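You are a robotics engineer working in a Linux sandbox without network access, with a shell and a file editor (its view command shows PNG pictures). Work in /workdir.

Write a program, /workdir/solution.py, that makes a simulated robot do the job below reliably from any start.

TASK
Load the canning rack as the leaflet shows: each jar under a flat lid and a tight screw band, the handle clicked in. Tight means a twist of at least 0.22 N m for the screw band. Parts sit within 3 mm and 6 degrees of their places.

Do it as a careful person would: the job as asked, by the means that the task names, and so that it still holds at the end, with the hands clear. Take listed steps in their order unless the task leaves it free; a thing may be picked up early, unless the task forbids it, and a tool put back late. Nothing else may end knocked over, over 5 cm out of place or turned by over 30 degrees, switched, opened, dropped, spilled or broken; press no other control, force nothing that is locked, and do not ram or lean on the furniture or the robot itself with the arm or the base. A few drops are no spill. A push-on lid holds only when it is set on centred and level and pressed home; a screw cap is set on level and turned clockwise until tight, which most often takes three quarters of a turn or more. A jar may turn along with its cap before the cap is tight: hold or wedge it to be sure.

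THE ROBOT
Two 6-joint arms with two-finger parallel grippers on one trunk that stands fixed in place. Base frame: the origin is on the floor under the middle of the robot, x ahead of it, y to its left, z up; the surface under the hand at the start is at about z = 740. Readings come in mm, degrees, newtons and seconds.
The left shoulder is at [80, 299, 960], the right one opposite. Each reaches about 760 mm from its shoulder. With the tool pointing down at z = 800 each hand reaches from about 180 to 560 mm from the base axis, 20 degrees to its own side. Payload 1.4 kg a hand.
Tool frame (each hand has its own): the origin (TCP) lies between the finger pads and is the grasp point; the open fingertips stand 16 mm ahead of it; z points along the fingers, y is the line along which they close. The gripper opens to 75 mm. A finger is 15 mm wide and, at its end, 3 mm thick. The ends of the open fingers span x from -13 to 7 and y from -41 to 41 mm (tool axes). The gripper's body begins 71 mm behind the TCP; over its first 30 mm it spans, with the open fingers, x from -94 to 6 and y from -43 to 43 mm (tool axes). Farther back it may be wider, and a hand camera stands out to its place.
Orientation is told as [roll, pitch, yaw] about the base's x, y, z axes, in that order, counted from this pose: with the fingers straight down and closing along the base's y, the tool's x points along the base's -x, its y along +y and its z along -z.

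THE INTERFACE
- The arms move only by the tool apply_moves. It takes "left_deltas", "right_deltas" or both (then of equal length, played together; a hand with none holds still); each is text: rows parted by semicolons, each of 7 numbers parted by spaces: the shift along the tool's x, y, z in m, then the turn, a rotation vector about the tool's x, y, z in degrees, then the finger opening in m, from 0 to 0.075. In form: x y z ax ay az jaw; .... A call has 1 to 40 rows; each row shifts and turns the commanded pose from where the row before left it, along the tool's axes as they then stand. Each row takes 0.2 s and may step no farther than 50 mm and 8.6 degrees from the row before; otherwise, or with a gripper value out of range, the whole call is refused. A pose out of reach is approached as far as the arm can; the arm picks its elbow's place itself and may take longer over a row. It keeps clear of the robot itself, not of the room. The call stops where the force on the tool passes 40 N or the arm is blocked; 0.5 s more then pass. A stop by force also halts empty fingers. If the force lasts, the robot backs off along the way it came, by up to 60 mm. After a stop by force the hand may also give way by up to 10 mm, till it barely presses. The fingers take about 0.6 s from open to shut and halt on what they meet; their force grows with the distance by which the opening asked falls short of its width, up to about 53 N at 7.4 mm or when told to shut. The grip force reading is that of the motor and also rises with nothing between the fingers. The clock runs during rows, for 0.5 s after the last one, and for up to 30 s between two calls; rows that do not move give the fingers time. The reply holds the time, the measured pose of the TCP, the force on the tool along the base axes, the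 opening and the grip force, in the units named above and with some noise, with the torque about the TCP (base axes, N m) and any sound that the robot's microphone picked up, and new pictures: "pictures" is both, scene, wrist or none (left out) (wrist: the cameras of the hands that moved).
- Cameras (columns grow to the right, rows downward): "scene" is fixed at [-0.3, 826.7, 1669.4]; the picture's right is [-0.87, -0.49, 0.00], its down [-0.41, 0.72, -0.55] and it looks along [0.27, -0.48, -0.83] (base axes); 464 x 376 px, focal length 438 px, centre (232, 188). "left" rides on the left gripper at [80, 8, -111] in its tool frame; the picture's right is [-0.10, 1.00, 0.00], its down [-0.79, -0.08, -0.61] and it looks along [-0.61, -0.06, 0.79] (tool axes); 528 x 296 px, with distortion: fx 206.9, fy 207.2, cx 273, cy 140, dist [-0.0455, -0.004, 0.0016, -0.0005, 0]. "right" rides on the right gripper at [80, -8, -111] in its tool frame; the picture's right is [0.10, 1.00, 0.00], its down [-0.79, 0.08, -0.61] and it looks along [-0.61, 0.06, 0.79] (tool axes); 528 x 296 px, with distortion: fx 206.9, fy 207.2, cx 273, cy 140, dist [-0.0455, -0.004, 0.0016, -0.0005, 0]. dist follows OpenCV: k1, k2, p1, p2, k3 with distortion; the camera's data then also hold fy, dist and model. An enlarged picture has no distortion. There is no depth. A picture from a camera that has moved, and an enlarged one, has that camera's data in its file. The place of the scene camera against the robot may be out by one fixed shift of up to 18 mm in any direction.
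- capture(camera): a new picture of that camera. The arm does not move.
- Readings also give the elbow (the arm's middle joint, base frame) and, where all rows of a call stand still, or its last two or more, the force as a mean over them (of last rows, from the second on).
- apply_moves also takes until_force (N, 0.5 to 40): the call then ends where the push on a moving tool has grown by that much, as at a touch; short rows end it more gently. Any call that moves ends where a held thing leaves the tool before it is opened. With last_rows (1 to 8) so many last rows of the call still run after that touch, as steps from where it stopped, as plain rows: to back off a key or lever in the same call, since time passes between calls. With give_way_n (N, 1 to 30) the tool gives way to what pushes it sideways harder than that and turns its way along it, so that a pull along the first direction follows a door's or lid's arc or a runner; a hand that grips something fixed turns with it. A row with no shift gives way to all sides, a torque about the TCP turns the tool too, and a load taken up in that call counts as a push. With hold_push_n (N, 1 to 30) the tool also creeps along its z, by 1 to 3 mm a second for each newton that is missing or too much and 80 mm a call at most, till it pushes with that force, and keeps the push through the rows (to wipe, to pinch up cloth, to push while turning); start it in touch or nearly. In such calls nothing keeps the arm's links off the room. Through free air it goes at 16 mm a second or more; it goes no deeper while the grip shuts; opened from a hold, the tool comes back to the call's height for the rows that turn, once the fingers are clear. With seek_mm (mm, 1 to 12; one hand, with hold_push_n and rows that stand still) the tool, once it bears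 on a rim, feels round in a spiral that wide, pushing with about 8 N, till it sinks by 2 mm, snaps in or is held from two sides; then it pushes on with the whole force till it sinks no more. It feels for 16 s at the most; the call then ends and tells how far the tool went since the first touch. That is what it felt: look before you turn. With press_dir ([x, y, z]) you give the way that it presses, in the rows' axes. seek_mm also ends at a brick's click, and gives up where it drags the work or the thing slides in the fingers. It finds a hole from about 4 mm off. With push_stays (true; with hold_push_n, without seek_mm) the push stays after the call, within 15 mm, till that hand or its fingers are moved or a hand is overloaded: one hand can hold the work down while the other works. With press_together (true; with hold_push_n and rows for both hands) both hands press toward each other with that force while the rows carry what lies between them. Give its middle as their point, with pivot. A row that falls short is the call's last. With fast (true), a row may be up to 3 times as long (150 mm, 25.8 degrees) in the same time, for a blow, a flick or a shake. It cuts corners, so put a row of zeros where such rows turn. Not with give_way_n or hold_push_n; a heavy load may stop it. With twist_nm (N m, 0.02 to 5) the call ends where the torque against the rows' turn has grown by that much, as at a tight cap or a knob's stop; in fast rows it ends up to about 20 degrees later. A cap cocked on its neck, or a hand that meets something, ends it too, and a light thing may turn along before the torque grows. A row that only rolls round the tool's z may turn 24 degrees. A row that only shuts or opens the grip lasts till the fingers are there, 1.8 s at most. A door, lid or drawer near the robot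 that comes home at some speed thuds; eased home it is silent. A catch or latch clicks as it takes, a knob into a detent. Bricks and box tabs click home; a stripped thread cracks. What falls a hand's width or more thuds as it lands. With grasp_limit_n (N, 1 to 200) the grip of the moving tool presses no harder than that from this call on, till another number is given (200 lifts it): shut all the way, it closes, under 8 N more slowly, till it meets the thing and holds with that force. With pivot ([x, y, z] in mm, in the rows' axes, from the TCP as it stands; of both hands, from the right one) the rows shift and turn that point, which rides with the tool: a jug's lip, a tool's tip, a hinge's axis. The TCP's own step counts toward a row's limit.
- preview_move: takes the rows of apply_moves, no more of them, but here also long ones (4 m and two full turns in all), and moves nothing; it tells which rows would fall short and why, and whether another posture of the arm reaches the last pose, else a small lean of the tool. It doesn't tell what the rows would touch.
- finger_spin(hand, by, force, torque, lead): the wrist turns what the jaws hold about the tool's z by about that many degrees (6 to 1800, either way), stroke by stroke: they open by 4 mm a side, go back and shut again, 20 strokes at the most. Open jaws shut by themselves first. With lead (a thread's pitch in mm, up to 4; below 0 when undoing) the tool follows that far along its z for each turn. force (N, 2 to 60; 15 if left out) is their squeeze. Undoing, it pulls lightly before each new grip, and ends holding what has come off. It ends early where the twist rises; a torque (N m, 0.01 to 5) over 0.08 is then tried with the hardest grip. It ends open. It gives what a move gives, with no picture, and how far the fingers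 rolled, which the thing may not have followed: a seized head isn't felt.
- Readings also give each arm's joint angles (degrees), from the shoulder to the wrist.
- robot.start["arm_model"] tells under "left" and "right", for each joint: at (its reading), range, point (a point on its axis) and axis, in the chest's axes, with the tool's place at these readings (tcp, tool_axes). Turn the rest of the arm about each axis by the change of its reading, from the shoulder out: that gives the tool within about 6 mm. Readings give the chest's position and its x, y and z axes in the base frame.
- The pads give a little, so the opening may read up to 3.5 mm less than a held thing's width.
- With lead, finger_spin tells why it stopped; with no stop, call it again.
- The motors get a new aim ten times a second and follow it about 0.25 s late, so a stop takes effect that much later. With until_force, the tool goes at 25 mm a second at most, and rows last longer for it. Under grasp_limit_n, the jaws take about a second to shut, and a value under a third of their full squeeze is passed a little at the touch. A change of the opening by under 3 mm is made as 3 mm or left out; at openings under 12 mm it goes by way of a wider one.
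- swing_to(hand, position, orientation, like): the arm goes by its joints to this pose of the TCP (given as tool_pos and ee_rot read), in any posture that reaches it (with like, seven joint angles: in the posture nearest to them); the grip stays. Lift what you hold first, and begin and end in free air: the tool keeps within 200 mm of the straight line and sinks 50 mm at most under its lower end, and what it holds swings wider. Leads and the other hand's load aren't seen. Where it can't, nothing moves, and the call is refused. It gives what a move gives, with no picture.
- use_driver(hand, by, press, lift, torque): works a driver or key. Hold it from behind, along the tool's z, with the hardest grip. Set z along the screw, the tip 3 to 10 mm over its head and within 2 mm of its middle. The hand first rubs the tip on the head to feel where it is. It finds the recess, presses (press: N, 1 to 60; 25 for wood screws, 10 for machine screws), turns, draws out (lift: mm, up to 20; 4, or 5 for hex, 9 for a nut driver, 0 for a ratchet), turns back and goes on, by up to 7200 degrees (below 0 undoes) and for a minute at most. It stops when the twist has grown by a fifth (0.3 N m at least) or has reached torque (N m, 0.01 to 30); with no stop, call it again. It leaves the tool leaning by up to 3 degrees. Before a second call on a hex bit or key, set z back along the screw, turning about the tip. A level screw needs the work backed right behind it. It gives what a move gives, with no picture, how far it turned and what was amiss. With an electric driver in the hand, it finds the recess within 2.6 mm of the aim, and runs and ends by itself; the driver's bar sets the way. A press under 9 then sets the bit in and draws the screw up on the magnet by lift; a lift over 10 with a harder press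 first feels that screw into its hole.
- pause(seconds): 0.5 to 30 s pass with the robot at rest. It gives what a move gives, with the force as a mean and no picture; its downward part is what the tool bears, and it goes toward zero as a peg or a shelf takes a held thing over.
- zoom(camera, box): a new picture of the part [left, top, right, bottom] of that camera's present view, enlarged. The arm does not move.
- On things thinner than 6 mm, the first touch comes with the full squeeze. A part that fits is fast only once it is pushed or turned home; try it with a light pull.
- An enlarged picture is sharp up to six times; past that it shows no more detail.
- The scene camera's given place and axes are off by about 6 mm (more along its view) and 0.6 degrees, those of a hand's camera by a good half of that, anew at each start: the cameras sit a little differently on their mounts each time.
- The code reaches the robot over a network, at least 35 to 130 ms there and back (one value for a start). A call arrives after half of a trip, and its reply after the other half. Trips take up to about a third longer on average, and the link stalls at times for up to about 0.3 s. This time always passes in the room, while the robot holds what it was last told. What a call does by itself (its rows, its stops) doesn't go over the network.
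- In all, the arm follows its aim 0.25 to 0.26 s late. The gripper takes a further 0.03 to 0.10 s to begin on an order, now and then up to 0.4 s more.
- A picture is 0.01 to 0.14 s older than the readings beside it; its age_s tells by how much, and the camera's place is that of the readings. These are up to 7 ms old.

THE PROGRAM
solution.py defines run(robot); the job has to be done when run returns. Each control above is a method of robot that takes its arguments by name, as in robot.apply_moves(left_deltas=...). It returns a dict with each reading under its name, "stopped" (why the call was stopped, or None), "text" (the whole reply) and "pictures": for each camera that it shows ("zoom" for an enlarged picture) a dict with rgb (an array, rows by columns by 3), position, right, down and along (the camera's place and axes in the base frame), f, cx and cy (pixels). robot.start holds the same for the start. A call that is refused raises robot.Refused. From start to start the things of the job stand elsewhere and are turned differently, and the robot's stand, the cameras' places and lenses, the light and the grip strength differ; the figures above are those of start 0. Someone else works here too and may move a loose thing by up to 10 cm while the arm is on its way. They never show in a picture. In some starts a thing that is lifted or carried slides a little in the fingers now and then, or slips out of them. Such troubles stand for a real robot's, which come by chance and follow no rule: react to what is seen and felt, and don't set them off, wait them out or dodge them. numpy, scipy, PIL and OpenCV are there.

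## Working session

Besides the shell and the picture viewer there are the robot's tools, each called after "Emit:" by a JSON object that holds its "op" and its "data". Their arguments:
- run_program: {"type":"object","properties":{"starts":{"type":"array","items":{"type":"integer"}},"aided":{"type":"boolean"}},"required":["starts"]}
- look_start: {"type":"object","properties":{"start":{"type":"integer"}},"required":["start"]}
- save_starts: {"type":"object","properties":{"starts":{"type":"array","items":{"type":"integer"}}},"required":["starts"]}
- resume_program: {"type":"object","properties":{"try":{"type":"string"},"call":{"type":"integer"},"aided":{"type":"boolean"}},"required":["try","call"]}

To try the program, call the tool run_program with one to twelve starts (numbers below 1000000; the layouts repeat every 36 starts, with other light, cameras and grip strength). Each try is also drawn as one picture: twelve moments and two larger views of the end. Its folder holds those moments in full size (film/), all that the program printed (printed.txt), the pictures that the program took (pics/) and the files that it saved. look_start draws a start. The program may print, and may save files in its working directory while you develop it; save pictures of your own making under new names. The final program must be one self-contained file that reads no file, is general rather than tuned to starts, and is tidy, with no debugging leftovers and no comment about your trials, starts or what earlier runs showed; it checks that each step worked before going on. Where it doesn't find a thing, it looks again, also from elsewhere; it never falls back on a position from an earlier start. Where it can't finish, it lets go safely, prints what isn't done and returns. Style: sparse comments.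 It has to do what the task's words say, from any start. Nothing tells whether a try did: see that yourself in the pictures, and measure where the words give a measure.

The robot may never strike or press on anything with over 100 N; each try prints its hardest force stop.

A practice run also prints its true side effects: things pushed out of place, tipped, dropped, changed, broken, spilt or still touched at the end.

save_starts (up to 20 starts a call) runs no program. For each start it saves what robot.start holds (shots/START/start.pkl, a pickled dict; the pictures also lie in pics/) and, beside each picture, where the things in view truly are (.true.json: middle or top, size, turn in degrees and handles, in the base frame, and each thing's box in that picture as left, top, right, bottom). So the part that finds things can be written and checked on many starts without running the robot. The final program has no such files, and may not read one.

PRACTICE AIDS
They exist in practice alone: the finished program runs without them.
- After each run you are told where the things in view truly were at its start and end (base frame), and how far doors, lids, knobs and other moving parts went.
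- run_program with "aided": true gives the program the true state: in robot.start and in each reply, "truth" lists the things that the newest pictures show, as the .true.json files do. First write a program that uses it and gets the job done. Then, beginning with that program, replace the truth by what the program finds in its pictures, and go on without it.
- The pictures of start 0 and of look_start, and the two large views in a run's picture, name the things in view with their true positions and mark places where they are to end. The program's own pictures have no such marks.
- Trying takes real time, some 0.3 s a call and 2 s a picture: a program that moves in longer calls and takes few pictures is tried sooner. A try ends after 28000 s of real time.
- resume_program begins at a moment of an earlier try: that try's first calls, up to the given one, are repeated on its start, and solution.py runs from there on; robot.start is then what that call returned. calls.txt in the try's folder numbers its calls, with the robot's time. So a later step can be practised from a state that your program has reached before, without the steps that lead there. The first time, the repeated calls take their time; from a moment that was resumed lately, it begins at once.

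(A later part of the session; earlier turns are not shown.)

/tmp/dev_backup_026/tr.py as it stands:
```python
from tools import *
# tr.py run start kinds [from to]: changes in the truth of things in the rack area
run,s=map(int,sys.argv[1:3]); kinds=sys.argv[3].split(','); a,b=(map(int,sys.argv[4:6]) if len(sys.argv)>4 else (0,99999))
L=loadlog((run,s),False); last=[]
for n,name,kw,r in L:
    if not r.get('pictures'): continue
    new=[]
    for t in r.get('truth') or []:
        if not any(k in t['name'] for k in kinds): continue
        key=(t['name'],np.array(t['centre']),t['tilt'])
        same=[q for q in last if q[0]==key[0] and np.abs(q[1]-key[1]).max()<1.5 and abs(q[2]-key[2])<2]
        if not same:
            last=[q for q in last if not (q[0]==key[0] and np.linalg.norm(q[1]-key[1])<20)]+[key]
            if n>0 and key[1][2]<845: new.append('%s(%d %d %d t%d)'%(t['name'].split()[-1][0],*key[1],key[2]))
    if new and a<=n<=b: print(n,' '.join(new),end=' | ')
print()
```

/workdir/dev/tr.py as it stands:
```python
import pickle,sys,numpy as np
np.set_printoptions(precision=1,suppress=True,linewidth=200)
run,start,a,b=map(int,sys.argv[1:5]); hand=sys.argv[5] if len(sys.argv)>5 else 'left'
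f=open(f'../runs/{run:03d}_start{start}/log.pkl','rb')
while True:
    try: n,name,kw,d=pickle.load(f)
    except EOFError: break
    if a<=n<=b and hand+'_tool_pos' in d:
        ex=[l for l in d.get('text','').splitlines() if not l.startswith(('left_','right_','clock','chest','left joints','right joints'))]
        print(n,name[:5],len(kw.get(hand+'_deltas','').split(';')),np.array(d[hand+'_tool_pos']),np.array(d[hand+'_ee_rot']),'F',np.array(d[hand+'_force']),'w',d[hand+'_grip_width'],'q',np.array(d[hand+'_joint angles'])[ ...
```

```bash
cd /workdir/dev; cat m_arm.py
```

```text
# ---------------------------------------------------------------- the arms

class Failed(Exception):
    """A step did not work."""


FINGER_EDGE = np.array([[-26.7, 37.5, -11], [-6.4, 37.5, 15], [5, 37.5, 15.5], [6, 40, 15], [6, 42.7, 0], [6, 44.8, -12]])
# Outer points of a finger, y counted from its pad; and of the gripper's body and wrist
FINGER = np.array([[6, 3, 15.5], [-6, 3, 15.5], [6, 5, 0], [-18, 4, 0], [6, 9, -16], [-33, 6, -18],
                   [6, 16, -36], [-50, 10, -38], [6, 22, -58], [-25, 22, -58], [-70, 14, -60]])
BODY = np.array([[x, y, -71] for x in (6, -27, -60, -94) for y in (-45, -15, 15, 45)]
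                + [[x, y, -130] for x in (-9, -79) for y in (-35, 35)])
STAND_CORNER = np.array([176.0, 470.0, 858.0])


class Arm:
    """One arm: a model of where it truly is, and moves that allow for its soft, sticky joints."""

    STIFFNESS = np.radians([80.0, 80, 80, 10, 10, 10])
    # degrees by which a joint trails its command: unloaded, and per N m as it sinks and as it lifts
    FRICTION = np.array([[0.3, 0.25, 0.3, 0.6, 0.5, 0.45], [0, 0.075, 0.09, 0.3, 0.3, 0], [0, 0.135, 0.15, 0.35, 0.3, 0]])
    BREAKAWAY = np.array([0.15, 0.4, 0.3, 0.05, 0.22, 0.2])
    PLAY = np.array([0.25, 0.8, 0.8, 0.07, 0.05, 0.05])
    # joint offsets, flex, play, shift of the tool, turn of the camera, shift and lean of the whole
    PRIOR = np.r_[np.zeros(6), -0.04, -0.05, -0.05, -0.58, -0.66, -0.2, -0.125, 0, 0, 0, -0.02, -0.05, np.zeros(11)]
    SPREAD = np.r_[1, 1.5, 1.5, 3, 3, 3, 0.01, 0.04, 0.04, 0.2, 0.2, 0.01, 0.035, 0.01, 0.01, 0.02, 0.02, 0.03,
                   1, 1, 1, 0.35, 0.35, 0.35, 20, 20, 20, 0.5, 0.7]

    def __init__(self, robot, hand):
        self.robot, self.hand, self.side = robot, hand, SIDE[hand]
        self.base = np.array([60.0, 300.0 * self.side, 960.0])
        self.model = self.PRIOR.copy()
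        self.load, self.held, self.snapped = 0.0, np.zeros((0, 3)), False
        self.take(robot.start)
        self.command, self.jaw = self.read, min(self.width, 75.0)
        picture = robot.start["pictures"][hand]
        self.mount = self.read[1].T @ (np.array(picture["position"]) - self.read[0])
        self.mount_axes = self.read[1].T @ np.array([picture[k] for k in ("right", "down", "along")]).T
        self.lens = View(picture, self.mount, self.mount_axes)

    def take(self, reply):
        self.reply = reply
        angles = Rotation.from_euler("xyz", reply[self.hand + "_ee_rot"], degrees=True)
        self.read = np.array(reply[self.hand + "_tool_pos"], float), angles.as_matrix() @ DOWN
        self.q, self.width = inverse(self.side, *self.read), reply[self.hand + "_grip_width"]
        self.snapped |= any(sound in reply.get("text", "") for sound in ("snap", "click"))

    def lead(self):
        return inverse(self.side, *self.command) - self.q

    def state(self):
        """The joints' readings and the motors' torques."""
        return self.q, weight_torques(self.side, self.q) + self.STIFFNESS * self.lead()

    def slack(self, torques, model):
        """By how much the joints truly stand off their readings."""
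        return model[:6] + model[6:12] * torques + model[12:18] * np.tanh(torques / self.PLAY)

    def pose(self, state=None, model=None):
        q, torques = state or self.state()
        m = self.model if model is None else model
        p, axes = forward(self.side, q + self.slack(torques, m))
        lean = rx(m[27]) @ ry(m[28])
        return self.base + m[24:27] + lean @ (p + axes @ m[18:21] - self.base), lean @ axes

    def point(self, offset):
        p, axes = self.pose()
        return p + axes @ offset

    def camera(self, state=None, model=None):
        m = self.model if model is None else model
        p, axes = self.pose(state, m)
        # the mount is known against the fingertips, so the camera's own turn goes about them
        turn, tips = rot(m[21:24]), np.array([0, 0, 12.0])
        return p + axes @ (tips + turn @ (self.mount - tips)), axes @ turn @ self.mount_axes

    def joints(self, p, axes):
        """The true joint angles that give the tool this pose."""
        m = self.model
        lean = (rx(m[27]) @ ry(m[28])).T
        return inverse(self.side, self.base + lean @ (p - axes @ m[18:21] - self.base - m[24:27]), lean @ axes)

    def reaches(self, p, axes, margin=3.0):
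        """Whether the joints allow a pose, and the hand keeps clear of the robot there."""
        q = self.joints(p, axes) - self.model[:6]
        within = (q > Q_LOW + margin).all() and (q < Q_HIGH - margin).all() and 35 + 2.5 * margin < q[2] < 153 - 2.5 * margin
        nearest = 172 + margin + np.clip(185 * axes[:, 2] @ polar(1, self.heading(p)), -25, 100)
        return bool(within and self.distance(p) > nearest and (p[0] > 350 or self.stand_gap([forward(self.side, q)]) > margin))

    def stand_gap(self, poses):
        """The least distance between the hand, in any of these poses, and the robot's stand."""
        local = np.concatenate(self.shape(68.0))
        points = np.array([p + local @ axes.T for p, axes in poses])
        return (points * [1, self.side, 1] - STAND_CORNER).max(-1).min()

    def sees(self, p, axes, target):
        """Whether the camera has a clear view past the robot's stand."""
        edge = target - [28, 0, 0]
        sight = p + axes @ self.mount - edge
        crossing = edge + sight * (STAND_CORNER[2] - edge[2]) / sight[2]
        return (crossing * [1, self.side, 1] - STAND_CORNER)[:2].max() > -8

    def heading(self, p):
        return bearing(p - self.base)

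    def distance(self, p):
        return float(flat(p[:2] - self.base[:2]))

    def drawn_in(self, p, axes, limit=1000.0):
        """The position, moved toward or away from the arm's base till it is in reach."""
        radius, heading = min(self.distance(p), limit), self.heading(p)
        radii = sorted(radius + np.arange(-300, 150, 5.0), key=lambda r: abs(r - radius))
        places = (at_height(self.base, p[2]) + polar(r, heading) for r in radii if r > 100)
        return next((place for place in places if self.reaches(place, axes)), p)

    def shape(self, opening):
        """Points on the fingers, and on the body and camera, in the tool's axes."""
        finger = FINGER + [0, opening / 2, 0]
        camera = self.mount + np.array(list(itertools.product((-21, 0, 21), (-21, 21), (-25, 0)))) @ self.mount_axes.T
        return np.r_[finger, finger * [1, -1, 1]], np.r_[BODY, camera]

    def wrist(self, poses):
        """For each pose, points under the wrist's motor, which stands out away from the arm's base."""
        hubs = np.array([p - axes @ WRIST_TO_TOOL for p, axes in poses])
        aside = np.cross(UP, hubs - self.base) / flat(hubs - self.base)[:, None]
        ahead = np.cross([axes[:, 2] for _, axes in poses], aside)
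        ahead /= np.linalg.norm(ahead, axis=1, keepdims=True)
        return np.stack([hubs + a * ahead + b * aside - 45 * UP for a in (20, 50, 80) for b in (-22, 0, 22)], 1)

    def picture(self, box=None):
        if box is None:
            return self.robot.capture(camera=self.hand)["pictures"][self.hand]
        return self.robot.zoom(camera=self.hand, box=[int(v) for v in box])["pictures"]["zoom"]

    def look(self, *clouds):
        """A view without the hand's own parts; enlarged round some points if there are any."""
        box = None
        if clouds:
            pixels = self.lens.placed(*self.camera()).project(np.concatenate(clouds))
            size = np.array(self.lens.rgb.shape[1::-1])
            low, high = np.clip(pixels.min(0), 0, size - 30), np.clip(pixels.max(0), 30, size)
            box = [*low, *np.maximum(high, low + 30)]
        return self.blinded(View(self.picture(box), *self.camera()))

    def blinded(self, view):
        p, axes = self.pose()
        pad = np.array([[6, -1, 17], [-8, -1, 17], [-72, -1, -62], [6, -1, -20]])
        finger = np.r_[pad, FINGER + [0.5, 1.5, 0.5]] + [0, self.width / 2, 0]
        parts = [finger[finger[:, 2] > -17], finger[finger[:, 2] < -15]]
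        parts += [part * [1, -1, 1] for part in parts] + [np.r_[BODY, [[6, 66, -55], [6, -66, -55]]]]
        return view.without(*(p + part @ axes.T for part in parts))

    def find_fingers(self):
        """Measures where the camera sits against the open fingers."""
        view = View(self.picture([175, 85, 375, 175]), self.mount, self.mount_axes)
        points, tangents = along_line(FINGER_EDGE, 6)
        edges = np.r_[points, points * [1, -1, 1]], np.r_[tangents, tangents * [-1, 1, -1]]
        shifts = lattice(1.2, 12, 12, 12)
        shift = shifts[contrast(view, edges, shifts, np.eye(3), [-1, 0, 0], 0.6).argmax()]
        shift, _, share = fit_edges(view, edges, shift, np.eye(3), [5, 5, 5, 0.01, 0.01], (1, 0, 0))
        if share > 0.7:
            self.mount = self.mount - shift
        return share > 0.7

    def sighting(self, view, rack, ids, pixels):
        """Holes seen, weighted so that no view counts for more than the arm's model can be trusted."""
        holes = rack_holes(rack)[ids]
        nudged = [view.placed(view.p + v[:3], rot(v[3:]) @ view.axes).project(holes) - view.project(holes)
                  for v in np.diag([0.4, 0.4, 0.4, 0.08, 0.08, 0.08])]
        slopes = np.reshape(nudged, (6, -1))
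        noise = 0.25 + 0.15 * view.scale(holes.mean(0))
        weights = np.linalg.inv(np.linalg.cholesky(slopes.T @ slopes + noise ** 2 * np.eye(2 * len(ids))))
        return view, self.state(), ids, pixels, weights

    def calibrate(self, sightings, rack, rack_known):
        """Fits the model, and the rack's pose unless it is known, to holes seen from several postures."""
        q = inverse(self.side, self.base + [330, 0, -100], DOWN)
        nominal = q, weight_torques(self.side, q)

        def misfit(x):
            model = self.PRIOR + x[:-3] * self.SPREAD
            holes = rack_holes(rack + x[-3:])
            out = [weights @ (view.placed(*self.camera(state, model)).project(holes[ids]) - pixels).ravel()
                   for view, state, ids, pixels, weights in sightings]
            anchor = x[-3:] / 0.3 if rack_known else (self.pose(nominal, model)[0] - forward(self.side, q)[0]) / 6
            return np.r_[np.concatenate(out), x[:-3], anchor]

        fit = least_squares(misfit, np.r_[(self.model - self.PRIOR) / self.SPREAD, 0, 0, 0], method="lm")
        self.model = self.PRIOR + fit.x[:-3] * self.SPREAD
        return rack + fit.x[-3:], np.sqrt(np.mean(fit.fun ** 2))

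    def send(self, aims, wait=3):
        """Plays joint aims as rows of tool steps, then stands still for some rows."""
        p, axes = self.command
        rows = []
        for aim in aims:
            goal, goal_axes = forward(self.side, np.clip(aim, Q_LOW + 0.3, Q_HIGH - 0.3))
            turn = rotvec(axes.T @ goal_axes)
            n = int(max(np.linalg.norm(goal - p) / 49, np.linalg.norm(turn) / 8.5)) + 1
            shift = (goal - p) / n
            for _ in range(n):
                p = p + shift
                rows.append((np.r_[axes.T @ shift / 1000, turn / n], p, axes @ rot(turn / n)))
                axes = rows[-1][2]
        rows += [(np.zeros(6), p, axes)] * wait
        for k in range(0, len(rows), 40):
            part = rows[k:k + 40]
            text = ";".join(" ".join(f"{v:.6f}" for v in (*r[0], self.jaw / 1000)) for r in part)
            reply = self.robot.apply_moves(**{self.hand + "_deltas": text}, pictures="none")
            self.take(reply)
            self.command = part[-1][1:]
            if reply["stopped"] or "out of reach" in reply["text"]:
                self.resync()
                if reply["stopped"] or k + 40 < len(rows):
                    raise Failed(f"the {self.hand} arm stopped: {reply['stopped'] or 'out of reach'}")

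    def anchor(self):
        """Sets the commanded pose outright, as rows near the arm's limits can shift it unannounced."""
        p, axes = self.command
        angles = Rotation.from_matrix(axes @ DOWN).as_euler("xyz", degrees=True)
        try:
            self.take(self.robot.swing_to(hand=self.hand, position=p.tolist(), orientation=angles.tolist(),
                                          like=self.reply[self.hand + "_joint angles"]))
        except self.robot.Refused:
            pass

    def resync(self):
        """Commands the pose that the arm has, after a move that was cut short."""
        self.command = forward(self.side, self.q + self.sag(self.q))
        self.anchor()

    def sag(self, q, force=(0, 0, 0), moment=(0, 0, 0)):
        return wrench_torques(self.side, q, self.load * UP + force, moment) / self.STIFFNESS

    def push(self, force):
        """A downward push, cut to what the arm can give without taking itself to be blocked."""
        give = forward(self.side, self.q + wrench_torques(self.side, self.q, -UP) / self.STIFFNESS)[0] - self.read[0]
        return -min(force, 68 / np.linalg.norm(give)) * UP

    def drag(self, q, way):
        weight = weight_torques(self.side, q)
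        return way * (self.FRICTION[0] + np.abs(weight) * np.where(way * weight > 0, self.FRICTION[2], self.FRICTION[1]))

    def follow(self, poses, wait=3, force=(0, 0, 0), moment=(0, 0, 0)):
        """Goes through true poses while pushing and twisting as told."""
        last = self.q + self.slack(self.state()[1], self.model)
        way, aims = np.clip((self.lead() - self.sag(self.q)) / self.drag(self.q, 1), -1, 1), []
        for p, axes in poses:
            true = self.joints(p, axes)
            q = true - self.model[:6]
            way = np.clip(way + (true - last) / 0.15, -1, 1)
            lead = self.drag(q, way) + self.sag(q, force, moment)
            aims.append(true - self.slack(weight_torques(self.side, q) + self.STIFFNESS * lead, self.model) + lead)
            last = true
        self.send(aims, wait)

    def line(self, start, end, step=30.0, turn=7.0):
        """Poses from start to end, on a way that curves round the arm's base."""
        ends = []
        for p, axes in (start, end):
            angles = Rotation.from_matrix(rz(-self.heading(p)) @ axes @ DOWN).as_euler("ZYX", degrees=True)
            ends.append(np.r_[self.distance(p), self.heading(p), p[2], angles])
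        change = ends[1] - ends[0]
        n = int(max(np.linalg.norm(end[0] - start[0]) / step, np.linalg.norm(change[3:] + [change[1], 0, 0]) / turn)) + 1
        return [(at_height(self.base, z) + polar(r, heading), rz(heading + yaw) @ ry(pitch) @ rx(roll) @ DOWN)
                for r, heading, z, yaw, pitch, roll in np.linspace(*ends, n + 1)[1:]]

    def move(self, p, axes=None, step=30.0, wait=3, force=(0, 0, 0)):
        here = self.pose()
        self.follow(self.line(here, (p, here[1] if axes is None else axes), step), wait, force)

    def rise(self, height, step=15.0, wait=0):
        p, axes = self.pose()
        self.move(self.drawn_in(p + height * UP, axes), step=step, wait=wait)

    def slopes(self, offset):
        """How far a point that rides with the tool goes for a degree of each joint."""
        origins, axes = chain(self.side, self.q)[:2]
        return np.radians(np.cross(axes, self.read[0] + self.read[1] @ offset - origins)).T

    def trim(self, target, offset, within, level, tries=5):
        """Nudges a riding point to the target with short pulses, which beat the joints' sticking."""
        extra = np.zeros((2, 6))
        for count in range(tries + 1):
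            slopes, step, error = self.slopes(offset), np.zeros(6), target - self.point(offset)
            step[[1, 3, 4]] = np.clip(np.linalg.solve(slopes[:, [1, 3, 4]], error), -2.5, 2.5)
            sizes = np.abs(step) * np.linalg.norm(slopes, axis=0)
            if flat(sizes[3:5]) < within and sizes[1] < level or count == tries:
                return count < tries
            step[sizes < [0, level, 0, 0.55 * within, 0.55 * within, 0]] = 0
            way, start, sag = np.sign(step), self.q, self.sag(self.q)
            sense = (way > 0).astype(int), np.arange(6)
            pulse = self.drag(start, way) + way * (self.BREAKAWAY + extra[sense]) + step / [1, 1, 1, 0.72, 0.65, 1]
            self.send([start + sag + pulse] * 2 + [start + sag + 0.8 * step], 0)
            extra[sense] = np.clip(extra[sense] + 0.6 * way * (step - self.q + start), -0.4, 0.8)

    def settle(self, target, offset, axes, within=1.0, level=2.5, step=12.0):
        """Takes a point that rides with the tool to the target, as closely as asked."""
        for _ in range(2):
            self.move(target - axes @ offset, axes, step, 2)
            if np.linalg.norm(target - self.point(offset)) < 8:
                break
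        return self.trim(target, offset, within, level)

    def arc(self, offset):
        """The way of a riding point, for each millimetre of height, when the shoulder alone turns."""
        slope = self.slopes(offset)[:, 1]
        return slope / slope[2]

    def lower(self, offset, z, press):
        """Sinks by the shoulder alone, so that the other joints stay stuck where they were trimmed."""
        step = np.zeros(6)
        step[1] = max(self.point(offset)[2] - z, 1.0) / -self.slopes(offset)[2, 1]
        start = self.q + self.drag(self.q, np.sign(step))
        self.send([start + t * step + self.sag(self.q, -t * press * UP) for t in (0.4, 0.7, 1.0)], 1)

    def land(self, target, offset, axes, height, within, press):
        """Sets a riding point down on the target from some height; gives how far off it has come to rest."""
        self.move(target + height * UP - axes @ offset, axes, 15.0, 2)
        self.trim(target + height * self.arc(offset), offset, within, 0.45 * height, 6)
        self.lower(offset, target[2] - 1, press)
        return self.point(offset) - target

    def wiggle(self, swing, press):
        """Stirs with the wrist while pressing down."""
        start = self.q + self.sag(self.q, -press * UP) + [0, 1, 0, 0, 0, 0]
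        self.send([start + swing * np.array([0, 0, 0, a, b, 0]) for a, b in ((1, 0), (0, 1), (-1, 0), (0, -1), (0, 0))], 0)

    def grip(self, opening):
        self.jaw = opening
        self.send([], 1)
```

```bash
cd /workdir/dev; cat m_job.py; cat m_geo.py
```

```text
# ---------------------------------------------------------------- knowing the table

RADIUS = {"jar": 28.0, "lid": 24.5, "band": 27.5, "handle": 14.0, "lying": 46.0, "post": 12.0}
HEIGHT = {"jar": 74.0, "lid": 5.0, "band": 14.0, "handle": 160.0}
LEVEL = {"jar": BOARD + 74, "lid": BOARD + 22, "band": BOARD + 11}
GRIP_DEPTH = {"jar": 30.0, "lid": 6.5, "band": 9.5, "handle": 27.0}
GRIP_WIDTH = {"jar": (51, 61), "lid": (44.5, 50), "band": (50.5, 56.5), "handle": (22, 30)}
OPENING = {"jar": 75.0, "lid": 63.0, "band": 68.0, "handle": 75.0}
SOCKET_TOP, RING_TOP, JAR_TOP, LID_TOP, BAND_TOP, BAND_SET = PLATE + np.array([24, 31, 74, 76.2, 79.0, 84.5])
# What a ring holds; a lid is ASKEW till it has been seen to lie level
EMPTY, JAR, ASKEW, LID, BAND, TIGHT = range(6)
PHASE = (0, 1, 1, 2, 2, 3)
HOOK_LEANS = (11.0, -11.0)
TWIST, THREAD_PITCH = 0.52, 4.8
TILTS = (-10, -5, 0, 5, 10, 15, 20, 25, 30, 34, 38, 41, 44, 46)
# Hand, distance and bearing from the arm's base, height, tilt, turn of the hand
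JAR_VIEWS = [("left", 290, 25, 990, 0, 0), ("left", 430, 20, 990, 12, 0), ("left", 420, 48, 990, 15, 0),
             ("left", 270, 58, 990, 0, 0), ("left", 380, 72, 990, 10, 0), ("left", 480, 35, 980, 25, 0),
             ("left", 220, 35, 990, -8, 0), ("left", 400, 5, 1000, 15, 30)]
LID_VIEWS = [("left", 330, -40, 960, 0, 0), ("left", 450, -42, 940, 12, 0), ("left", 400, -60, 950, 8, 0),
             ("left", 470, -26, 940, 18, 0), ("left", 250, -55, 960, -5, 0), ("left", 520, -45, 920, 22, 0)]
RIGHT_VIEWS = [("right", 330, 25, 960, 0, 0), ("right", 450, 15, 940, 15, 0), ("right", 450, 35, 940, 15, 0),
               ("right", 430, 52, 940, 20, 0), ("right", 400, 50, 960, 0, 70), ("right", 400, 50, 960, 10, -30)]
FAR_VIEWS = [("right", 530, 15, 900, 22, 0), ("right", 530, 33, 900, 22, 0), ("right", 400, 5, 930, 5, 0)]
PARKED = {"left": ("left", 260, 45, 1010, 0, 0), "right": ("right", 250, -30, 1010, 0, 0)}


@dataclass(eq=False)
class Thing:
    kind: str
    place: np.ndarray
    merit: float = 1.0
    axis: np.ndarray = field(default_factory=lambda: UP)

    @property
    def lean(self):
        return lean_of(self.axis)


def grip_point(kind, tilt):
    """Where the middle of a thing's top lies in the tool's axes when it is held well."""
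    down = np.array([np.sin(np.radians(tilt)), 0, np.cos(np.radians(tilt))])
    return np.array([np.clip(tilt / 20, -0.5, 1) * 3.5 - 0.5, 0, 15.5]) - GRIP_DEPTH[kind] * down


def solid(kind):
    if kind == "handle":
        return np.concatenate([circle(14), circle(14, -37)] + [circle(4, z, 90) for z in np.linspace(-60, -HEIGHT[kind], 6)])
    return np.r_[circle(RADIUS[kind]), circle(RADIUS[kind], -HEIGHT[kind])]


class Table:
    """What stands where, and how the arms get about without touching it."""

    def __init__(self, robot):
        self.left, self.right = Arm(robot, "left"), Arm(robot, "right")
        self.rack, self.plate = None, PLATE
        self.things, self.spots, self.misses, self.awkward = [], [], [], []
        self.levels = {kind: [z] for kind, z in LEVEL.items()}
        self.stage = [EMPTY] * 6
        self.working = self.right

    def ring(self, k, z):
        return at_height(self.rack, z + self.plate - PLATE) + polar(RING_RADIUS, self.rack[2] + 60 * k)

    def socket(self):
        return at_height(self.rack, SOCKET_TOP + self.plate - PLATE)

    def loose(self, kind):
        return [t for t in self.things if t.kind == kind]

    def obstacles(self, skip=None):
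        rows = [(*t.place[:2], RADIUS[t.kind], t.place[2] + 28 * (t.kind == "lying")) for t in self.things]
        rows += [(*self.ring(k, 0)[:2], 29, JAR_TOP + 5) for k in range(6) if self.stage[k] > EMPTY]
        rows = [r for r in rows if skip is None or flat(r[:2] - skip[:2]) > 15]
        return np.array(rows + [(0, 0, 0, 0) if self.rack is None else (*self.rack[:2], 125, RING_TOP)])

    def gap(self, arm, poses, obstacles, opening, carried=True):
        """The least distance between the hand, in any of these poses, and what stands about."""
        fingers, body = arm.shape(opening)
        local = np.r_[body, arm.held if carried else arm.held[:0], fingers]
        points = np.concatenate([arm.wrist(poses), [p + local @ axes.T for p, axes in poses]], 1)
        apart = np.maximum(flat(points[..., None, :2] - obstacles[:, :2]) - obstacles[:, 2], points[..., None, 2] - obstacles[:, 3])
        return min(apart.min(), points[:, :-len(fingers), 2].min() - BOARD)

    def travel(self, arm, p, axes, wait=0):
        """Moves through free air, as low and direct as what stands about allows."""
        if self.working is not arm:
            self.park(self.working)
            self.working = arm
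        start, end, obstacles = arm.pose(), (arm.drawn_in(p, axes), axes), self.obstacles()

        def room(poses):
            return np.array([self.gap(arm, poses, obstacles, arm.jaw), arm.stand_gap(poses)])

        wanted = np.minimum([25, 15], room([start, end])) - [1, 3]
        local = np.concatenate([*arm.shape(arm.jaw), arm.held])
        over_jars = JAR_TOP + 32 - min((local @ a.T)[:, 2].min() for _, a in (start, end))
        ways = [(0, 999), (35, 999), (70, 999), (35, 340), (110, 999), (110, 340), (170, 340)]
        paths = []
        for lift, lane in [(-999, 999)] * bool(flat(end[0] - start[0]) < 50) + ways:
            z = min(over_jars + lift, 1030)
            raised = [(arm.drawn_in(at_height(q, max(q[2], z)), a, lane), a) for q, a in (start, end)]
            corners = [start] + [c for c, e in zip(raised, (start, end)) if np.linalg.norm(c[0] - e[0]) > 8] + [end]
            path = [pose for a, b in zip(corners, corners[1:]) for pose in [a] * (a is not start) + arm.line(a, b, 40)]
            gaps = room([pose for a, b in zip(corners, corners[1:]) for pose in arm.line(a, b, 10)])
            lack = np.maximum(wanted - gaps, 0) + 3 * np.maximum(np.minimum(wanted, 6) - gaps, 0)
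            paths.append((lack.sum() + 20 * (not all(arm.reaches(*q, 0) for q in path)), path))
            if paths[-1][0] == 0:
                break
        lack, path = min(paths, key=lambda option: option[0])
        self.log("travel", len(paths), lack, wanted)  #D
        arm.follow(path, wait)
        arm.anchor()

    def go(self, viewpoint, wait=1):
        hand, distance, turn, z, tilt, yaw = viewpoint
        arm = getattr(self, hand)
        self.travel(arm, at_height(arm.base, z) + polar(distance, turn), tool(turn + yaw, tilt), wait)
        return arm

    def park(self, arm):
        self.working = arm
        self.go(PARKED[arm.hand])

    def standing(self):
        """The jars on the board and in the rack, which hide what is behind them."""
        tops = [t.place for t in self.loose("jar")] + [self.ring(k, JAR_TOP + 3) for k in range(6) if self.stage[k] > EMPTY]
        return [top + solid("jar") for top in tops]

    def allowed(self, p):
        """On the table and within reach, but neither on the rack nor on the leaflet behind it."""
        dx, dy = p[:2] - self.rack[:2]
        near = min(self.left.distance(p), self.right.distance(p)) < 730
        return near and p[0] > 170 and np.hypot(dx, dy) > 130 and not (dx > 130 and -130 < dy < 170)

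    def note(self, kind, merit, place):
        merit -= 0.15 * sum(t.kind == kind and flat(t.place - place) < 20 for t in self.misses)
        same = [t for t in self.loose(kind) if flat(t.place - place) < 1.4 * RADIUS[kind] + 5]
        if merit > max([t.merit for t in same], default=0.1):
            self.things = [t for t in self.things if t not in same] + [Thing(kind, place, merit)]

    def scan(self, view, kinds):
        for kind in kinds:
            clear = view if kind in ("jar", "handle") else view.without(*self.standing())
            if kind == "handle":
                found = find_knob(clear, self.allowed)
            elif kind == "lying":
                found = find_lying(clear, self.allowed)
            else:
                found = [fit for z in self.levels[kind] for fit in find_round(clear, kind, z, self.allowed)]
            for fit in found:
                self.note(kind, *fit[:2])
        self.log("scan", [(t.kind, t.place, t.merit) for t in self.things if t.kind in kinds])  #D

    def search(self, viewpoints, kinds, enough, enlarged=False):
        for viewpoint in viewpoints:
            if enough():
                break
            arm = self.go(viewpoint)
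            for box in ([70, 0, 290, 135], [240, 0, 460, 135], [170, 90, 380, 215]) if enlarged else (None,):
                self.scan(arm.blinded(View(arm.picture(box), *arm.camera())), kinds)

    def forget(self, *kinds):
        self.things = [t for t in self.things if t.kind not in kinds]

    def aim_at(self, arm, target, yaw, tilt, distance, lowest):
        """Brings the camera to where the target shows in the free half of its picture."""
        def pose(turn, further, extra):
            axes = tool(arm.heading(target) + yaw + turn, tilt + extra)
            p = target - axes @ (arm.mount + (distance + further) * np.array([-0.3, 0, 0.954]))
            return at_height(p, max(p[2], lowest)), axes

        poses = itertools.starmap(pose, itertools.product((0, -30, 30, -60), (0, 60), sorted(range(-15, 45, 3), key=abs)))
        at_worst = pose(0, 60, 42 * (arm.distance(target) > 400))
        self.travel(arm, *next((q for q in poses if arm.reaches(*q) and arm.sees(*q, target)), at_worst), 2)

    def rack_view(self, arm, radius=135):
        return arm.look(at_height(self.rack, PLATE) + circle(radius))

    def calibrate_left(self):
        arm, sightings, fingers = self.left, [], False
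        arm.model = arm.PRIOR.copy()
        for distance, turn, tilt in ((300, -8, 0), (400, -8, 10), (300, 20, 0), (300, -35, 0), (230, -8, 0), (450, -8, 20)):
            self.go(("left", distance, turn, 1000, tilt, 0), 2)
            fingers = fingers or arm.find_fingers()
            view = arm.look()
            found = match_rack(view, arm.base + polar(distance + 90, turn), 260, np.arange(0, 60, 3))
            if found and fingers:
                sightings.append(arm.sighting(view, *found))
                self.rack, _ = arm.calibrate(sightings, found[0], False)
                break
        else:
            raise Failed("the rack is not to be seen")
        plans = [(70, 0, 300), (35, 15, 260), (0, 25, 240), (-70, 0, 300), (0, 0, 230), (-40, 10, 280), (0, -8, 300), (50, 5, 320)]
        for count, (yaw, tilt, distance) in enumerate(plans):
            if count >= 5 and len(sightings) >= 6:
                break
            self.aim_at(arm, at_height(self.rack, PLATE), yaw, tilt, distance, 885 if abs(yaw) < 30 else 935)
            view = self.rack_view(arm, 160 if count == 0 else 135)
            found = match_rack(view, self.rack, 190, self.rack[2] + np.array([-6, -3, 0, 3, 6]))
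            if found:
                sightings.append(arm.sighting(view, *found))
                self.rack, misfit = arm.calibrate(sightings, self.rack, False)
                self.log("cal", len(found[1]), self.rack, misfit)  #D
                if misfit > 2.5:
                    raise Failed("the rack has moved while the arm was measured by it")
        if len(sightings) < 4:
            raise Failed("the rack shows too seldom to measure the arm by it")

    def calibrate_right(self):
        arm, sightings, views, fingers = self.right, [], [], False
        arm.model = arm.PRIOR.copy()
        for viewpoint in RIGHT_VIEWS:
            self.go(viewpoint, 2)
            fingers = fingers or arm.find_fingers()
            views.append((arm.look(), arm.state()))
            view = self.rack_view(arm, 145 if sightings else 175)
            found = match_rack(view, self.rack, 210, self.rack[2] + np.array([-6, -3, 0, 3, 6]))
            if found:
                sightings.append(arm.sighting(view, *found))
                _, misfit = arm.calibrate(sightings, self.rack, True)
                self.log("cal right", len(found[1]), misfit)  #D
        before = self.rack
        self.find_rack()
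        if flat(self.rack - before) > 8:
            raise Failed("the rack has moved while the arm was measured by it")
        for view, state in views[:4]:
            self.scan(view.placed(*arm.camera(state)), ("lid", "band"))

    def track(self, view, within=14, turn=3.0, least=4):
        """Follows the rack by its holes; three of them do to tell that it has stayed."""
        rack, plate, count = track_rack(view, self.rack, within, turn)
        self.log("track", count, rack - self.rack, plate)  #D
        if count >= least:
            self.rack, self.plate = rack, plate
        return count >= least or (count >= 3 and flat(rack - self.rack) < 4)

    def find_rack(self):
        """Looks for the rack again, where it was and round about."""
        arm = self.left
        for yaw, tilt, distance in ((0, -12, 290), (40, 0, 300), (-40, 0, 300), (0, 15, 330), (0, -12, 350)):
            self.aim_at(arm, at_height(self.rack, PLATE), yaw, tilt, distance, 900 if len(arm.held) == 0 else 950)
            if self.track(self.rack_view(arm, 150).without(*self.standing()), 20, 6.0, 5) or self.track(arm.look(), 120, 28.0, 7):
                return
        raise Failed("the rack is not to be seen")

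    def stance(self, arm, kind, place, tilts, opening=None, across=None, top=None, margin=3.0, lean=0.0):
        """Cost, yaw and tilt of the best way for the hand to be round a thing at this place, also when it leans."""
        obstacles, best = self.obstacles(place), None
        for tilt, turn in itertools.product(tilts, (0, 15, -15, 30, -30, 45, -45, 60, -60, 75, -75, 90, -90)):
            yaw, held = arm.heading(place) + turn, grip_point(kind, tilt) if top is None else top
            cost = abs(tilt - 10) + 0.15 * abs(turn) + (0 if across is None else 150 * abs(polar(1, yaw + 90) @ across))
            cost += 30 * sum(flat(place - p) < 15 and abs(yaw - y) < 20 and abs(tilt - t) < 8 for p, y, t in self.awkward)
            if best is not None and cost >= best[0]:
                continue
            poses = [(place - tool(yaw, t) @ held, tool(yaw, t)) for t in {tilt, tilt - lean}]
            raised = [(p + 20 * UP, axes) for p, axes in poses]
            if all(arm.reaches(*pose, margin) for pose in poses) and all(arm.reaches(*pose, margin - 3) for pose in raised):
                gap = self.gap(arm, poses + raised, obstacles, opening or OPENING[kind], False)
                # a nearly straight elbow makes the hand's height hard to set
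                cost += 4 * max(0, 10 - gap) + 0.6 * max(0, 65 - min(arm.joints(*pose)[2] for pose in poses))
                if gap > 0 and (best is None or cost < best[0]):
                    best = cost, yaw, tilt
        return best

    def placing(self, kind, target, tilt, top=None, margins=(3.0, 0.0, -3.0)):
        """The yaw, and the lean for hooking a band, with which a thing held at this tilt can be set into the rack."""
        for margin, lean in itertools.product(margins, HOOK_LEANS if kind == "band" else (0.0,)):
            plan = self.stance(self.left, kind, target, [tilt], 64, top=top, margin=margin, lean=lean)
            if plan:
                return plan[1], lean

    def free_spots(self, near, needed=42):
        """Level places where things have stood, and between them, with the roomiest and nearest first."""
        pairs = itertools.combinations_with_replacement(self.spots, 2)
        places = [at_height((a + b) / 2, BOARD) for a, b in pairs if flat(a - b) < 220]
        obstacles = self.obstacles()
        room = [(flat(p[:2] - obstacles[:, :2]) - obstacles[:, 2]).min() for p in places]
        order = np.argsort([self.left.distance(p) - 6 * min(r, needed + 13) + 1000 * (flat(p - near) > 330) for p, r in zip(places, room)])
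        return [places[i] for i in order if room[i] > needed]


import copy
import itertools
from dataclasses import dataclass, field

import cv2
import numpy as np
from scipy import ndimage
from scipy.optimize import least_squares
from scipy.spatial.transform import Rotation

TABLE, BOARD = 740.0, 750.0
PLATE = TABLE + 7.0
SIDE = {"left": 1, "right": -1}
DOWN = np.diag([-1.0, 1.0, -1.0])
UP = np.array([0.0, 0.0, 1.0])
WRIST_TO_TOOL = np.array([44.0, 0.0, 166.33])
Q_LOW = np.array([-148.0, -88, 2, -88, 2, -118])
Q_HIGH = np.array([173.0, 118, 175, 88, 178, 118])


# ---------------------------------------------------------------- geometry

def rx(deg):
    c, s = np.cos(np.radians(deg)), np.sin(np.radians(deg))
    return np.array([[1, 0, 0], [0, c, -s], [0, s, c]])


def ry(deg):
    c, s = np.cos(np.radians(deg)), np.sin(np.radians(deg))
    return np.array([[c, 0, s], [0, 1, 0], [-s, 0, c]])


def rz(deg):
    c, s = np.cos(np.radians(deg)), np.sin(np.radians(deg))
    return np.array([[c, -s, 0], [s, c, 0], [0, 0, 1]])


def rot(vector):
    return cv2.Rodrigues(np.radians(np.asarray(vector, float)))[0]


def rotvec(matrix):
    return Rotation.from_matrix(matrix).as_rotvec(degrees=True)


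def polar(radius, deg, z=0.0):
    return np.array([radius * np.cos(np.radians(deg)), radius * np.sin(np.radians(deg)), z])


def bearing(v):
    return float(np.degrees(np.arctan2(v[1], v[0])))


def wrap(deg, period=360.0):
    return (deg + period / 2) % period - period / 2


def flat(v):
    return np.hypot(np.asarray(v)[..., 0], np.asarray(v)[..., 1])


def lean_of(axis):
    return float(np.degrees(np.arccos(np.clip(axis[2], -1, 1))))


def levelling(axis):
    """The least turn that sets an axis upright."""
    return rot(np.cross(axis, UP) * lean_of(axis) / (flat(axis) + 1e-9))


def circle(radius, z=0.0, step=30.0):
    a = np.radians(np.arange(0, 360, step))
    return np.c_[radius * np.cos(a), radius * np.sin(a), np.full(len(a), z)]


def at_height(p, z):
    return np.array([p[0], p[1], z], float)


def tool(yaw, tilt):
    """Tool axes with a level closing line, the fingers leaning forward by tilt."""
    return rz(yaw) @ ry(-tilt) @ DOWN


def chain(side, q):
    """Joint origins, joint axes, link mass centres and the tool pose."""
    r1 = rz(-side * q[0])
    r2 = r1 @ ry(q[1])
    r3 = r2 @ ry(q[2] - 90)
    r4 = r3 @ ry(q[3] - 90)
    r5 = r4 @ rx(side * (q[4] - 90))
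    r6 = r5 @ rz(side * q[5]) @ DOWN
    base = np.array([60.0, 300.0 * side, 960.0])
    shoulder = base + 20 * r1[:, 0]
    elbow = shoulder + 264 * r2[:, 2]
    wrist = elbow + r3 @ [245, 0, 60]
    hand = wrist - 74 * r4[:, 2]
    origins = np.array([base, shoulder, elbow, wrist, hand, hand])
    axes = np.array([-side * UP, r1[:, 1], r1[:, 1], r1[:, 1], side * r4[:, 0], side * r5[:, 2]])
    centres = np.array([base, shoulder + 130 * r2[:, 2], elbow + r3 @ [120, 0, 55],
                        wrist - 55 * r4[:, 2], hand, hand + r6 @ [15, 0, 80]])
    return origins, axes, centres, hand + r6 @ WRIST_TO_TOOL, r6


def forward(side, q):
    return chain(side, q)[3:]


def inverse(side, p, axes):
    w = p - axes @ WRIST_TO_TOOL - [60, 300 * side, 960]
    turn = bearing(w)
    m = rz(-turn) @ axes @ DOWN
    pitch = np.arctan2(m[0, 2], m[2, 2])
    u, v = flat(w) - 20 + 74 * np.sin(pitch), w[2] + 74 * np.cos(pitch)
    upper, fore = 264.0, np.hypot(245, 60)
    bend = np.arccos(np.clip((u * u + v * v - upper ** 2 - fore ** 2) / (2 * upper * fore), -1, 1))
    q2 = np.arctan2(u, v) - np.arctan2(fore * np.sin(bend), upper + fore * np.cos(bend))
    q3 = bend + np.arctan2(60, 245)
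    return np.degrees([-side * np.radians(turn), q2, q3, pitch - q2 - q3 + np.pi,
                       np.pi / 2 - side * np.arcsin(np.clip(m[1, 2], -1, 1)),
                       side * np.arctan2(m[1, 0], m[1, 1])])


def wrench_torques(side, q, force, moment=(0, 0, 0)):
    """Joint torques (N m) that balance a push and a twist exerted by the tool."""
    origins, axes, _, p, _ = chain(side, q)
    return (np.cross(axes, p - origins) @ force) / 1000 + axes @ moment


def weight_torques(side, q):
    origins, axes, centres, _, _ = chain(side, q)
    mass = np.array([0, 1.47, 0.98, 0.47, 0.4, 0.6])
    moments = np.cumsum((mass[:, None] * centres)[::-1], 0)[::-1]
    lever = moments - np.cumsum(mass[::-1])[::-1, None] * origins
    return (axes[:, 0] * lever[:, 1] - axes[:, 1] * lever[:, 0]) * 9.81e-3
```

```bash
cd /workdir/dev; cat pl.py | head -30; python3 pl.py 39:73 3 1.0 372-403; cat ../runs/039_start73/printed.txt | tail -5; ls ../runs/039_start73 ../runs/039_start73/film
```

```text
from tools import *
# pl.py run[:start] cols scale [from to] : wrist/zoom pictures of a log, labelled with call numbers
a=sys.argv[1].split(':'); L=loadlog((int(a[0]),int(a[1])) if len(a)>1 else int(a[0]))
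sel=sys.argv[4:]
def want(n):
    if not sel: return True
    for s in sel:
        if '-' in s:
            x,y=s.split('-')
            if int(x)<=n<=int(y): return True
        elif int(s)==n: return True
ims=[]
for n,name,kw,r in L[1:]:
    for c,p in r['pictures'].items():
        if (c!='scene' or sel) and want(n):
            im=rgb(p)['rgb'].copy(); cv2.putText(im,str(n),(4,16),0,.55,(0,255,255),2); ims.append(im)
show(ims[:30],int(sys.argv[2]),float(sys.argv[3]))
Not done, as the left arm stopped: stopped in row 1 (left hand): the held thing left the tool; the commanded pose is now the measured one. Still left: 1 lids to set on, 6 bands to screw tight, the handle to click in.
../runs/039_start73:
calls.txt
film
film.png
log.pkl
notes.txt
pics
printed.txt
solution.py
states.pkl

../runs/039_start73/film:
00_0s.png
01_37s.png
02_60s.png
03_101s.png
04_143s.png
05_178s.png
06_248s.png
07_310s.png
08_431s.png
09_590s.png
10_656s.png
11_748s.png
```

View /workdir/dev/sheet.png

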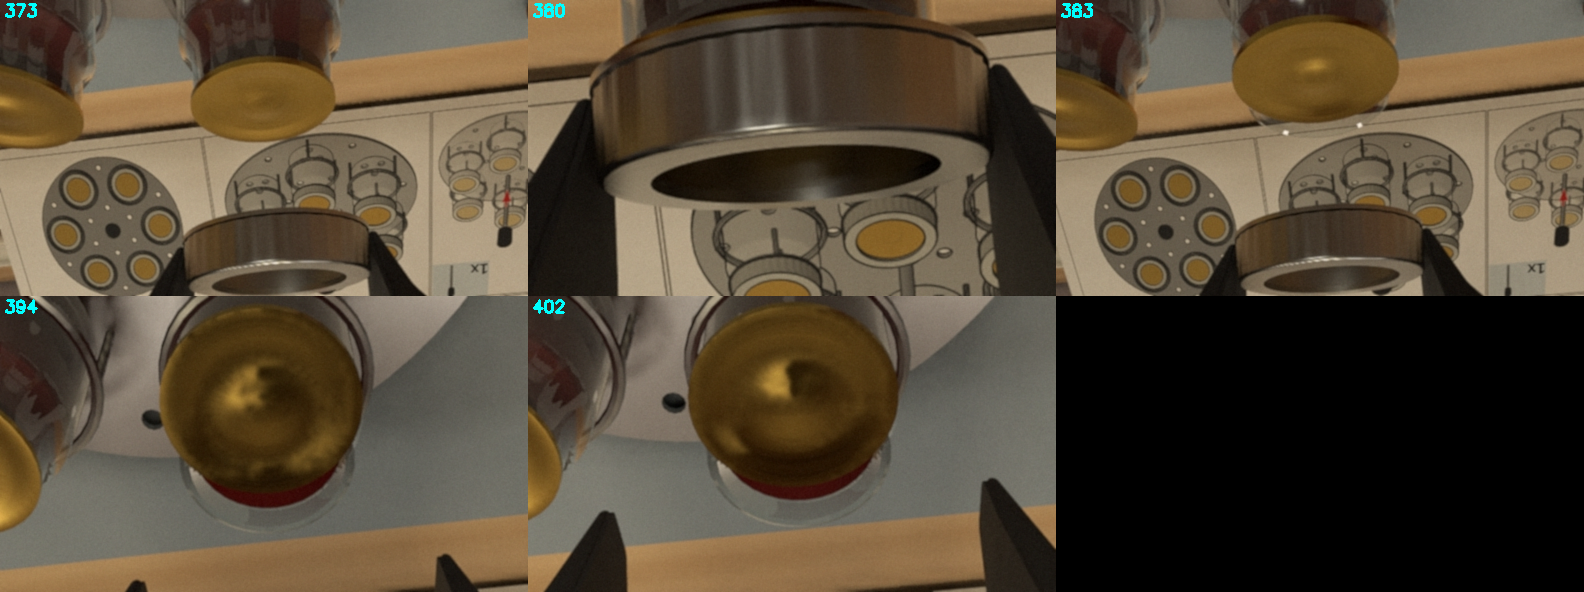

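```bash
cd /workdir/dev; cat st.py; cat m_dev.py; python3 tr.py 39 73 373 384; sed -n 372,384p ../runs/039_start73/calls.txt | cut -c1-200
```

```text
"""Loads the program's state at a saved moment, without a robot: from st import *; job=at(run,start,call)"""
import os,sys,pickle,glob
from tools import loadlog,rgb,show
os.makedirs('/tmp/st',exist_ok=True); _cwd=os.getcwd()
_src=''.join(open('/workdir/dev/'+f).read() for f in 'm_geo.py m_vis.py m_arm.py m_job.py m_work.py m_dev.py'.split())
os.chdir('/tmp/st'); exec(compile(_src,'solution','exec')); os.chdir(_cwd)
np.set_printoptions(precision=2,suppress=True,linewidth=170)
class _R:
    class Refused(Exception): pass
    _n=0; clock=0; truth=[]
def at(run,s,n):
    f=open('/workdir/runs/%03d_start%d/states.pkl'%(run,s),'rb'); st=None
    while True:
        try: m,x=pickle.load(f)
        except EOFError: break
        if m<=n: st=x
    r=_R(); L=loadlog((run,s)); r.start=L[0][3]
    for p in r.start['pictures'].values(): rgb(p)
    job=Job(r); job.restore(st); job.L=L
    return job
def view_at(job,n,hand='left'):
    e=job.L[n]; note=e[3]['note']; p=rgb(list(e[3]['pictures'].values())[0]); arm=getattr(job,hand)
    v=View(p,*note['camera']); old=arm.pose; arm.pose=lambda *a: note['pose']; arm.width=note['width']; v=arm.blinded(v); del arm.pose
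    return v


import pickle, time, traceback
class Logged:
    def __init__(self, robot):
        self._r = robot; self.start = robot.start; self.Refused = robot.Refused; self._n = 0; self.note = None; self.clock = 0; self.truth = []
        self._f = open('log.pkl', 'wb'); self._put('start', {}, robot.start)
    def _put(self, name, kw, r):
        d = dict(r); d['wall'] = time.time(); d['cpu'] = time.process_time(); d['note'] = self.note; self.note = None; d['pictures'] = {c: {k: v for k, v in p.items() if k != 'rgb'} for c, p in (r.get('pictures') or {}).items()}
        self.clock = r.get('clock', self.clock)
        if r.get('pictures'): self.truth = r.get('truth') or []
        pickle.dump((self._n, name, kw, d), self._f); self._f.flush()
    def __getattr__(self, name):
        fn = getattr(self._r, name)
        def call(**kw):
            self._n += 1
            if self._n > 1700: raise SystemExit('call budget')
            try: r = fn(**kw)
            except self.Refused as e:
                LOG.write(f"{self._n} !! refused {name} {e}\n"); self._put(name, kw, dict(text=str(e))); raise
            self._put(name, kw, r)
            extra = [l for l in r.get('text', '').splitlines() if not l.startswith(('left_', 'right_', 'clock', 'chest', 'left joints', 'right joints', 'head pan', 'stops so far'))]
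            if name not in ('zoom', 'capture', 'preview_move') and (r.get('stopped') or extra): LOG.write(f"{self._n} !! {name} {r.get('stopped')} {extra}\n")
            return r
        return call
LOG = open('notes.txt', 'w', buffering=1); STATES = open('states.pkl', 'wb')
def fmt(v):
    if isinstance(v, (float, np.floating)): return f'{v:.2f}'
    if isinstance(v, np.ndarray): return '[' + ' '.join(f'{x:.{2 if np.abs(v).max() < 1.5 else 1}f}' for x in v.ravel()) + ']'
    if isinstance(v, (list, tuple)): return '(' + ' '.join(map(fmt, v)) + ')'
    return str(v)
def _log(self, *a):
    r = self.left.robot; LOG.write(f'{r._n} {r.clock:.0f}s ' + ' '.join(map(fmt, a)) + '\n')
def _true(self, name, near):
    c = [t for t in self.left.robot.truth if name in t['name']]
    if not c: return None
    t = min(c, key=lambda t: flat(np.array(t['centre']) - near)); return [int(v) for v in t['centre'] + [t['yaw'], t['tilt']]]
def _peek(self, near):
    if not AIDED: return ''
    self.left.picture([200, 20, 340, 160]); j, b, r = _true(self, 'jelly', near), _true(self, 'band', near), _true(self, 'rack', near)
    return 'jar', j, 'band', b, 'rel', j and b and wrap(b[3] - j[3]), 'rack', r
def _save(self):
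    strip = lambda a: {k: v for k, v in a.__dict__.items() if k not in ("robot", "lens", "reply")}
    d = {k: v for k, v in self.__dict__.items() if k not in ('left', 'right', 'working', 'things', 'hold', 'misses')}
    pickle.dump((self.left.robot._n, dict(job=d, things=[t.__dict__ for t in self.things], working=self.working.hand, left=strip(self.left), right=strip(self.right))), STATES); STATES.flush()
def _load(self, st):
    self.__dict__.update(st['job']); self.things = [Thing(**t) for t in st['things']]; self.working = getattr(self, st['working'])
    self.left.__dict__.update(st['left']); self.right.__dict__.update(st['right'])
Table.log, Table.peek, Table.true, Table.save, Table.restore = _log, _peek, _true, _save, _load
_look = Arm.look
def _look_logged(self, *c):
    self.robot.note = dict(camera=self.camera(), pose=self.pose(), width=self.width); return _look(self, *c)
Arm.look = _look_logged
AIDED = False
def begin(robot):
    global AIDED
    AIDED = 'truth' in robot.start
    if len(robot.start.get('pictures') or {}) < 3:
        robot.start = dict(robot.start, pictures={h: robot.capture(camera=h)['pictures'][h] for h in ('left', 'right')})
    return Job(Logged(robot))
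def guarded(job, f, *a):
    job.save(); job.log('==', f.__name__, *[x for x in a if isinstance(x, (int, str))])
    try: f(*a); return True
    except Exception as e:
        job.log('EXC', traceback.format_exc() if not isinstance(e, Failed) else e); print(f.__name__, a, repr(e)); return False
374 apply 5 [528.9 285.8 846.4] [  0.7 -29.9  -2. ] F [-1.8  0.1  0.6] w 53.3 q [ 2.  31.8 97.1 21.1 90.7  0. ] 
375 apply 3 [531.  285.3 844.9] [  0.5 -30.3  -1.9] F [0.2 0.7 0.3] w 53.3 q [ 1.9 32.2 97.2 20.4 90.5  0. ] 
376 apply 4 [529.9 285.8 837.6] [  0.5 -29.5  -1.9] F [ 0.  -0.2  4.2] w 53.3 q [ 1.9 33.2 97.2 20.1 90.5  0. ] 
377 apply 4 [528.4 285.5 836.8] [  0.7 -31.2  -2.1] F [3.  0.7 2.7] w 53.3 q [  2.   31.9 100.   16.8  90.7  -0.1] 
378 apply 4 [526.6 285.2 836.9] [  1.  -31.3  -2.3] F [2.3 0.2 3.1] w 53.3 q [  2.2  31.5 100.7  16.6  91.   -0.1] 
379 apply 4 [522.3 285.1 836. ] [  1.  -30.8  -2.3] F [1.6 0.6 2.3] w 53.3 q [  2.2  31.  101.5  16.6  90.9  -0.1] 
381 apply 3 [519.  284.8 878.6] [  0.8 -40.1  -2.3] F [2.7 0.9 0.2] w 53.3 q [  2.2  20.9 110.3   8.7  90.8  -0.1] 
382 swing 1 [517.8 284.2 877.5] [  0.9 -40.2  -2.4] F [1.7 0.1 0.2] w 53.3 q [  2.3  20.7 110.8   8.3  90.8  -0.1] 
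384 apply 13 [349.3  -3.2 786.9] [  0.1 -37.9 -47.2] F [-0.3 -0.8  1.4] w 53.3 q [ 46.2  27.4 125.6 -10.9  89.5  -0.8] 
372 498.5 s swing_to
373 498.6 s zoom
374 500.3 s apply_moves
375 501.5 s apply_moves
376 502.9 s apply_moves
377 504.3 s apply_moves
378 505.7 s apply_moves
379 507.1 s apply_moves
380 507.4 s zoom
381 509.0 s apply_moves
382 509.8 s swing_to
383 509.9 s zoom
384 513.3 s apply_moves
```

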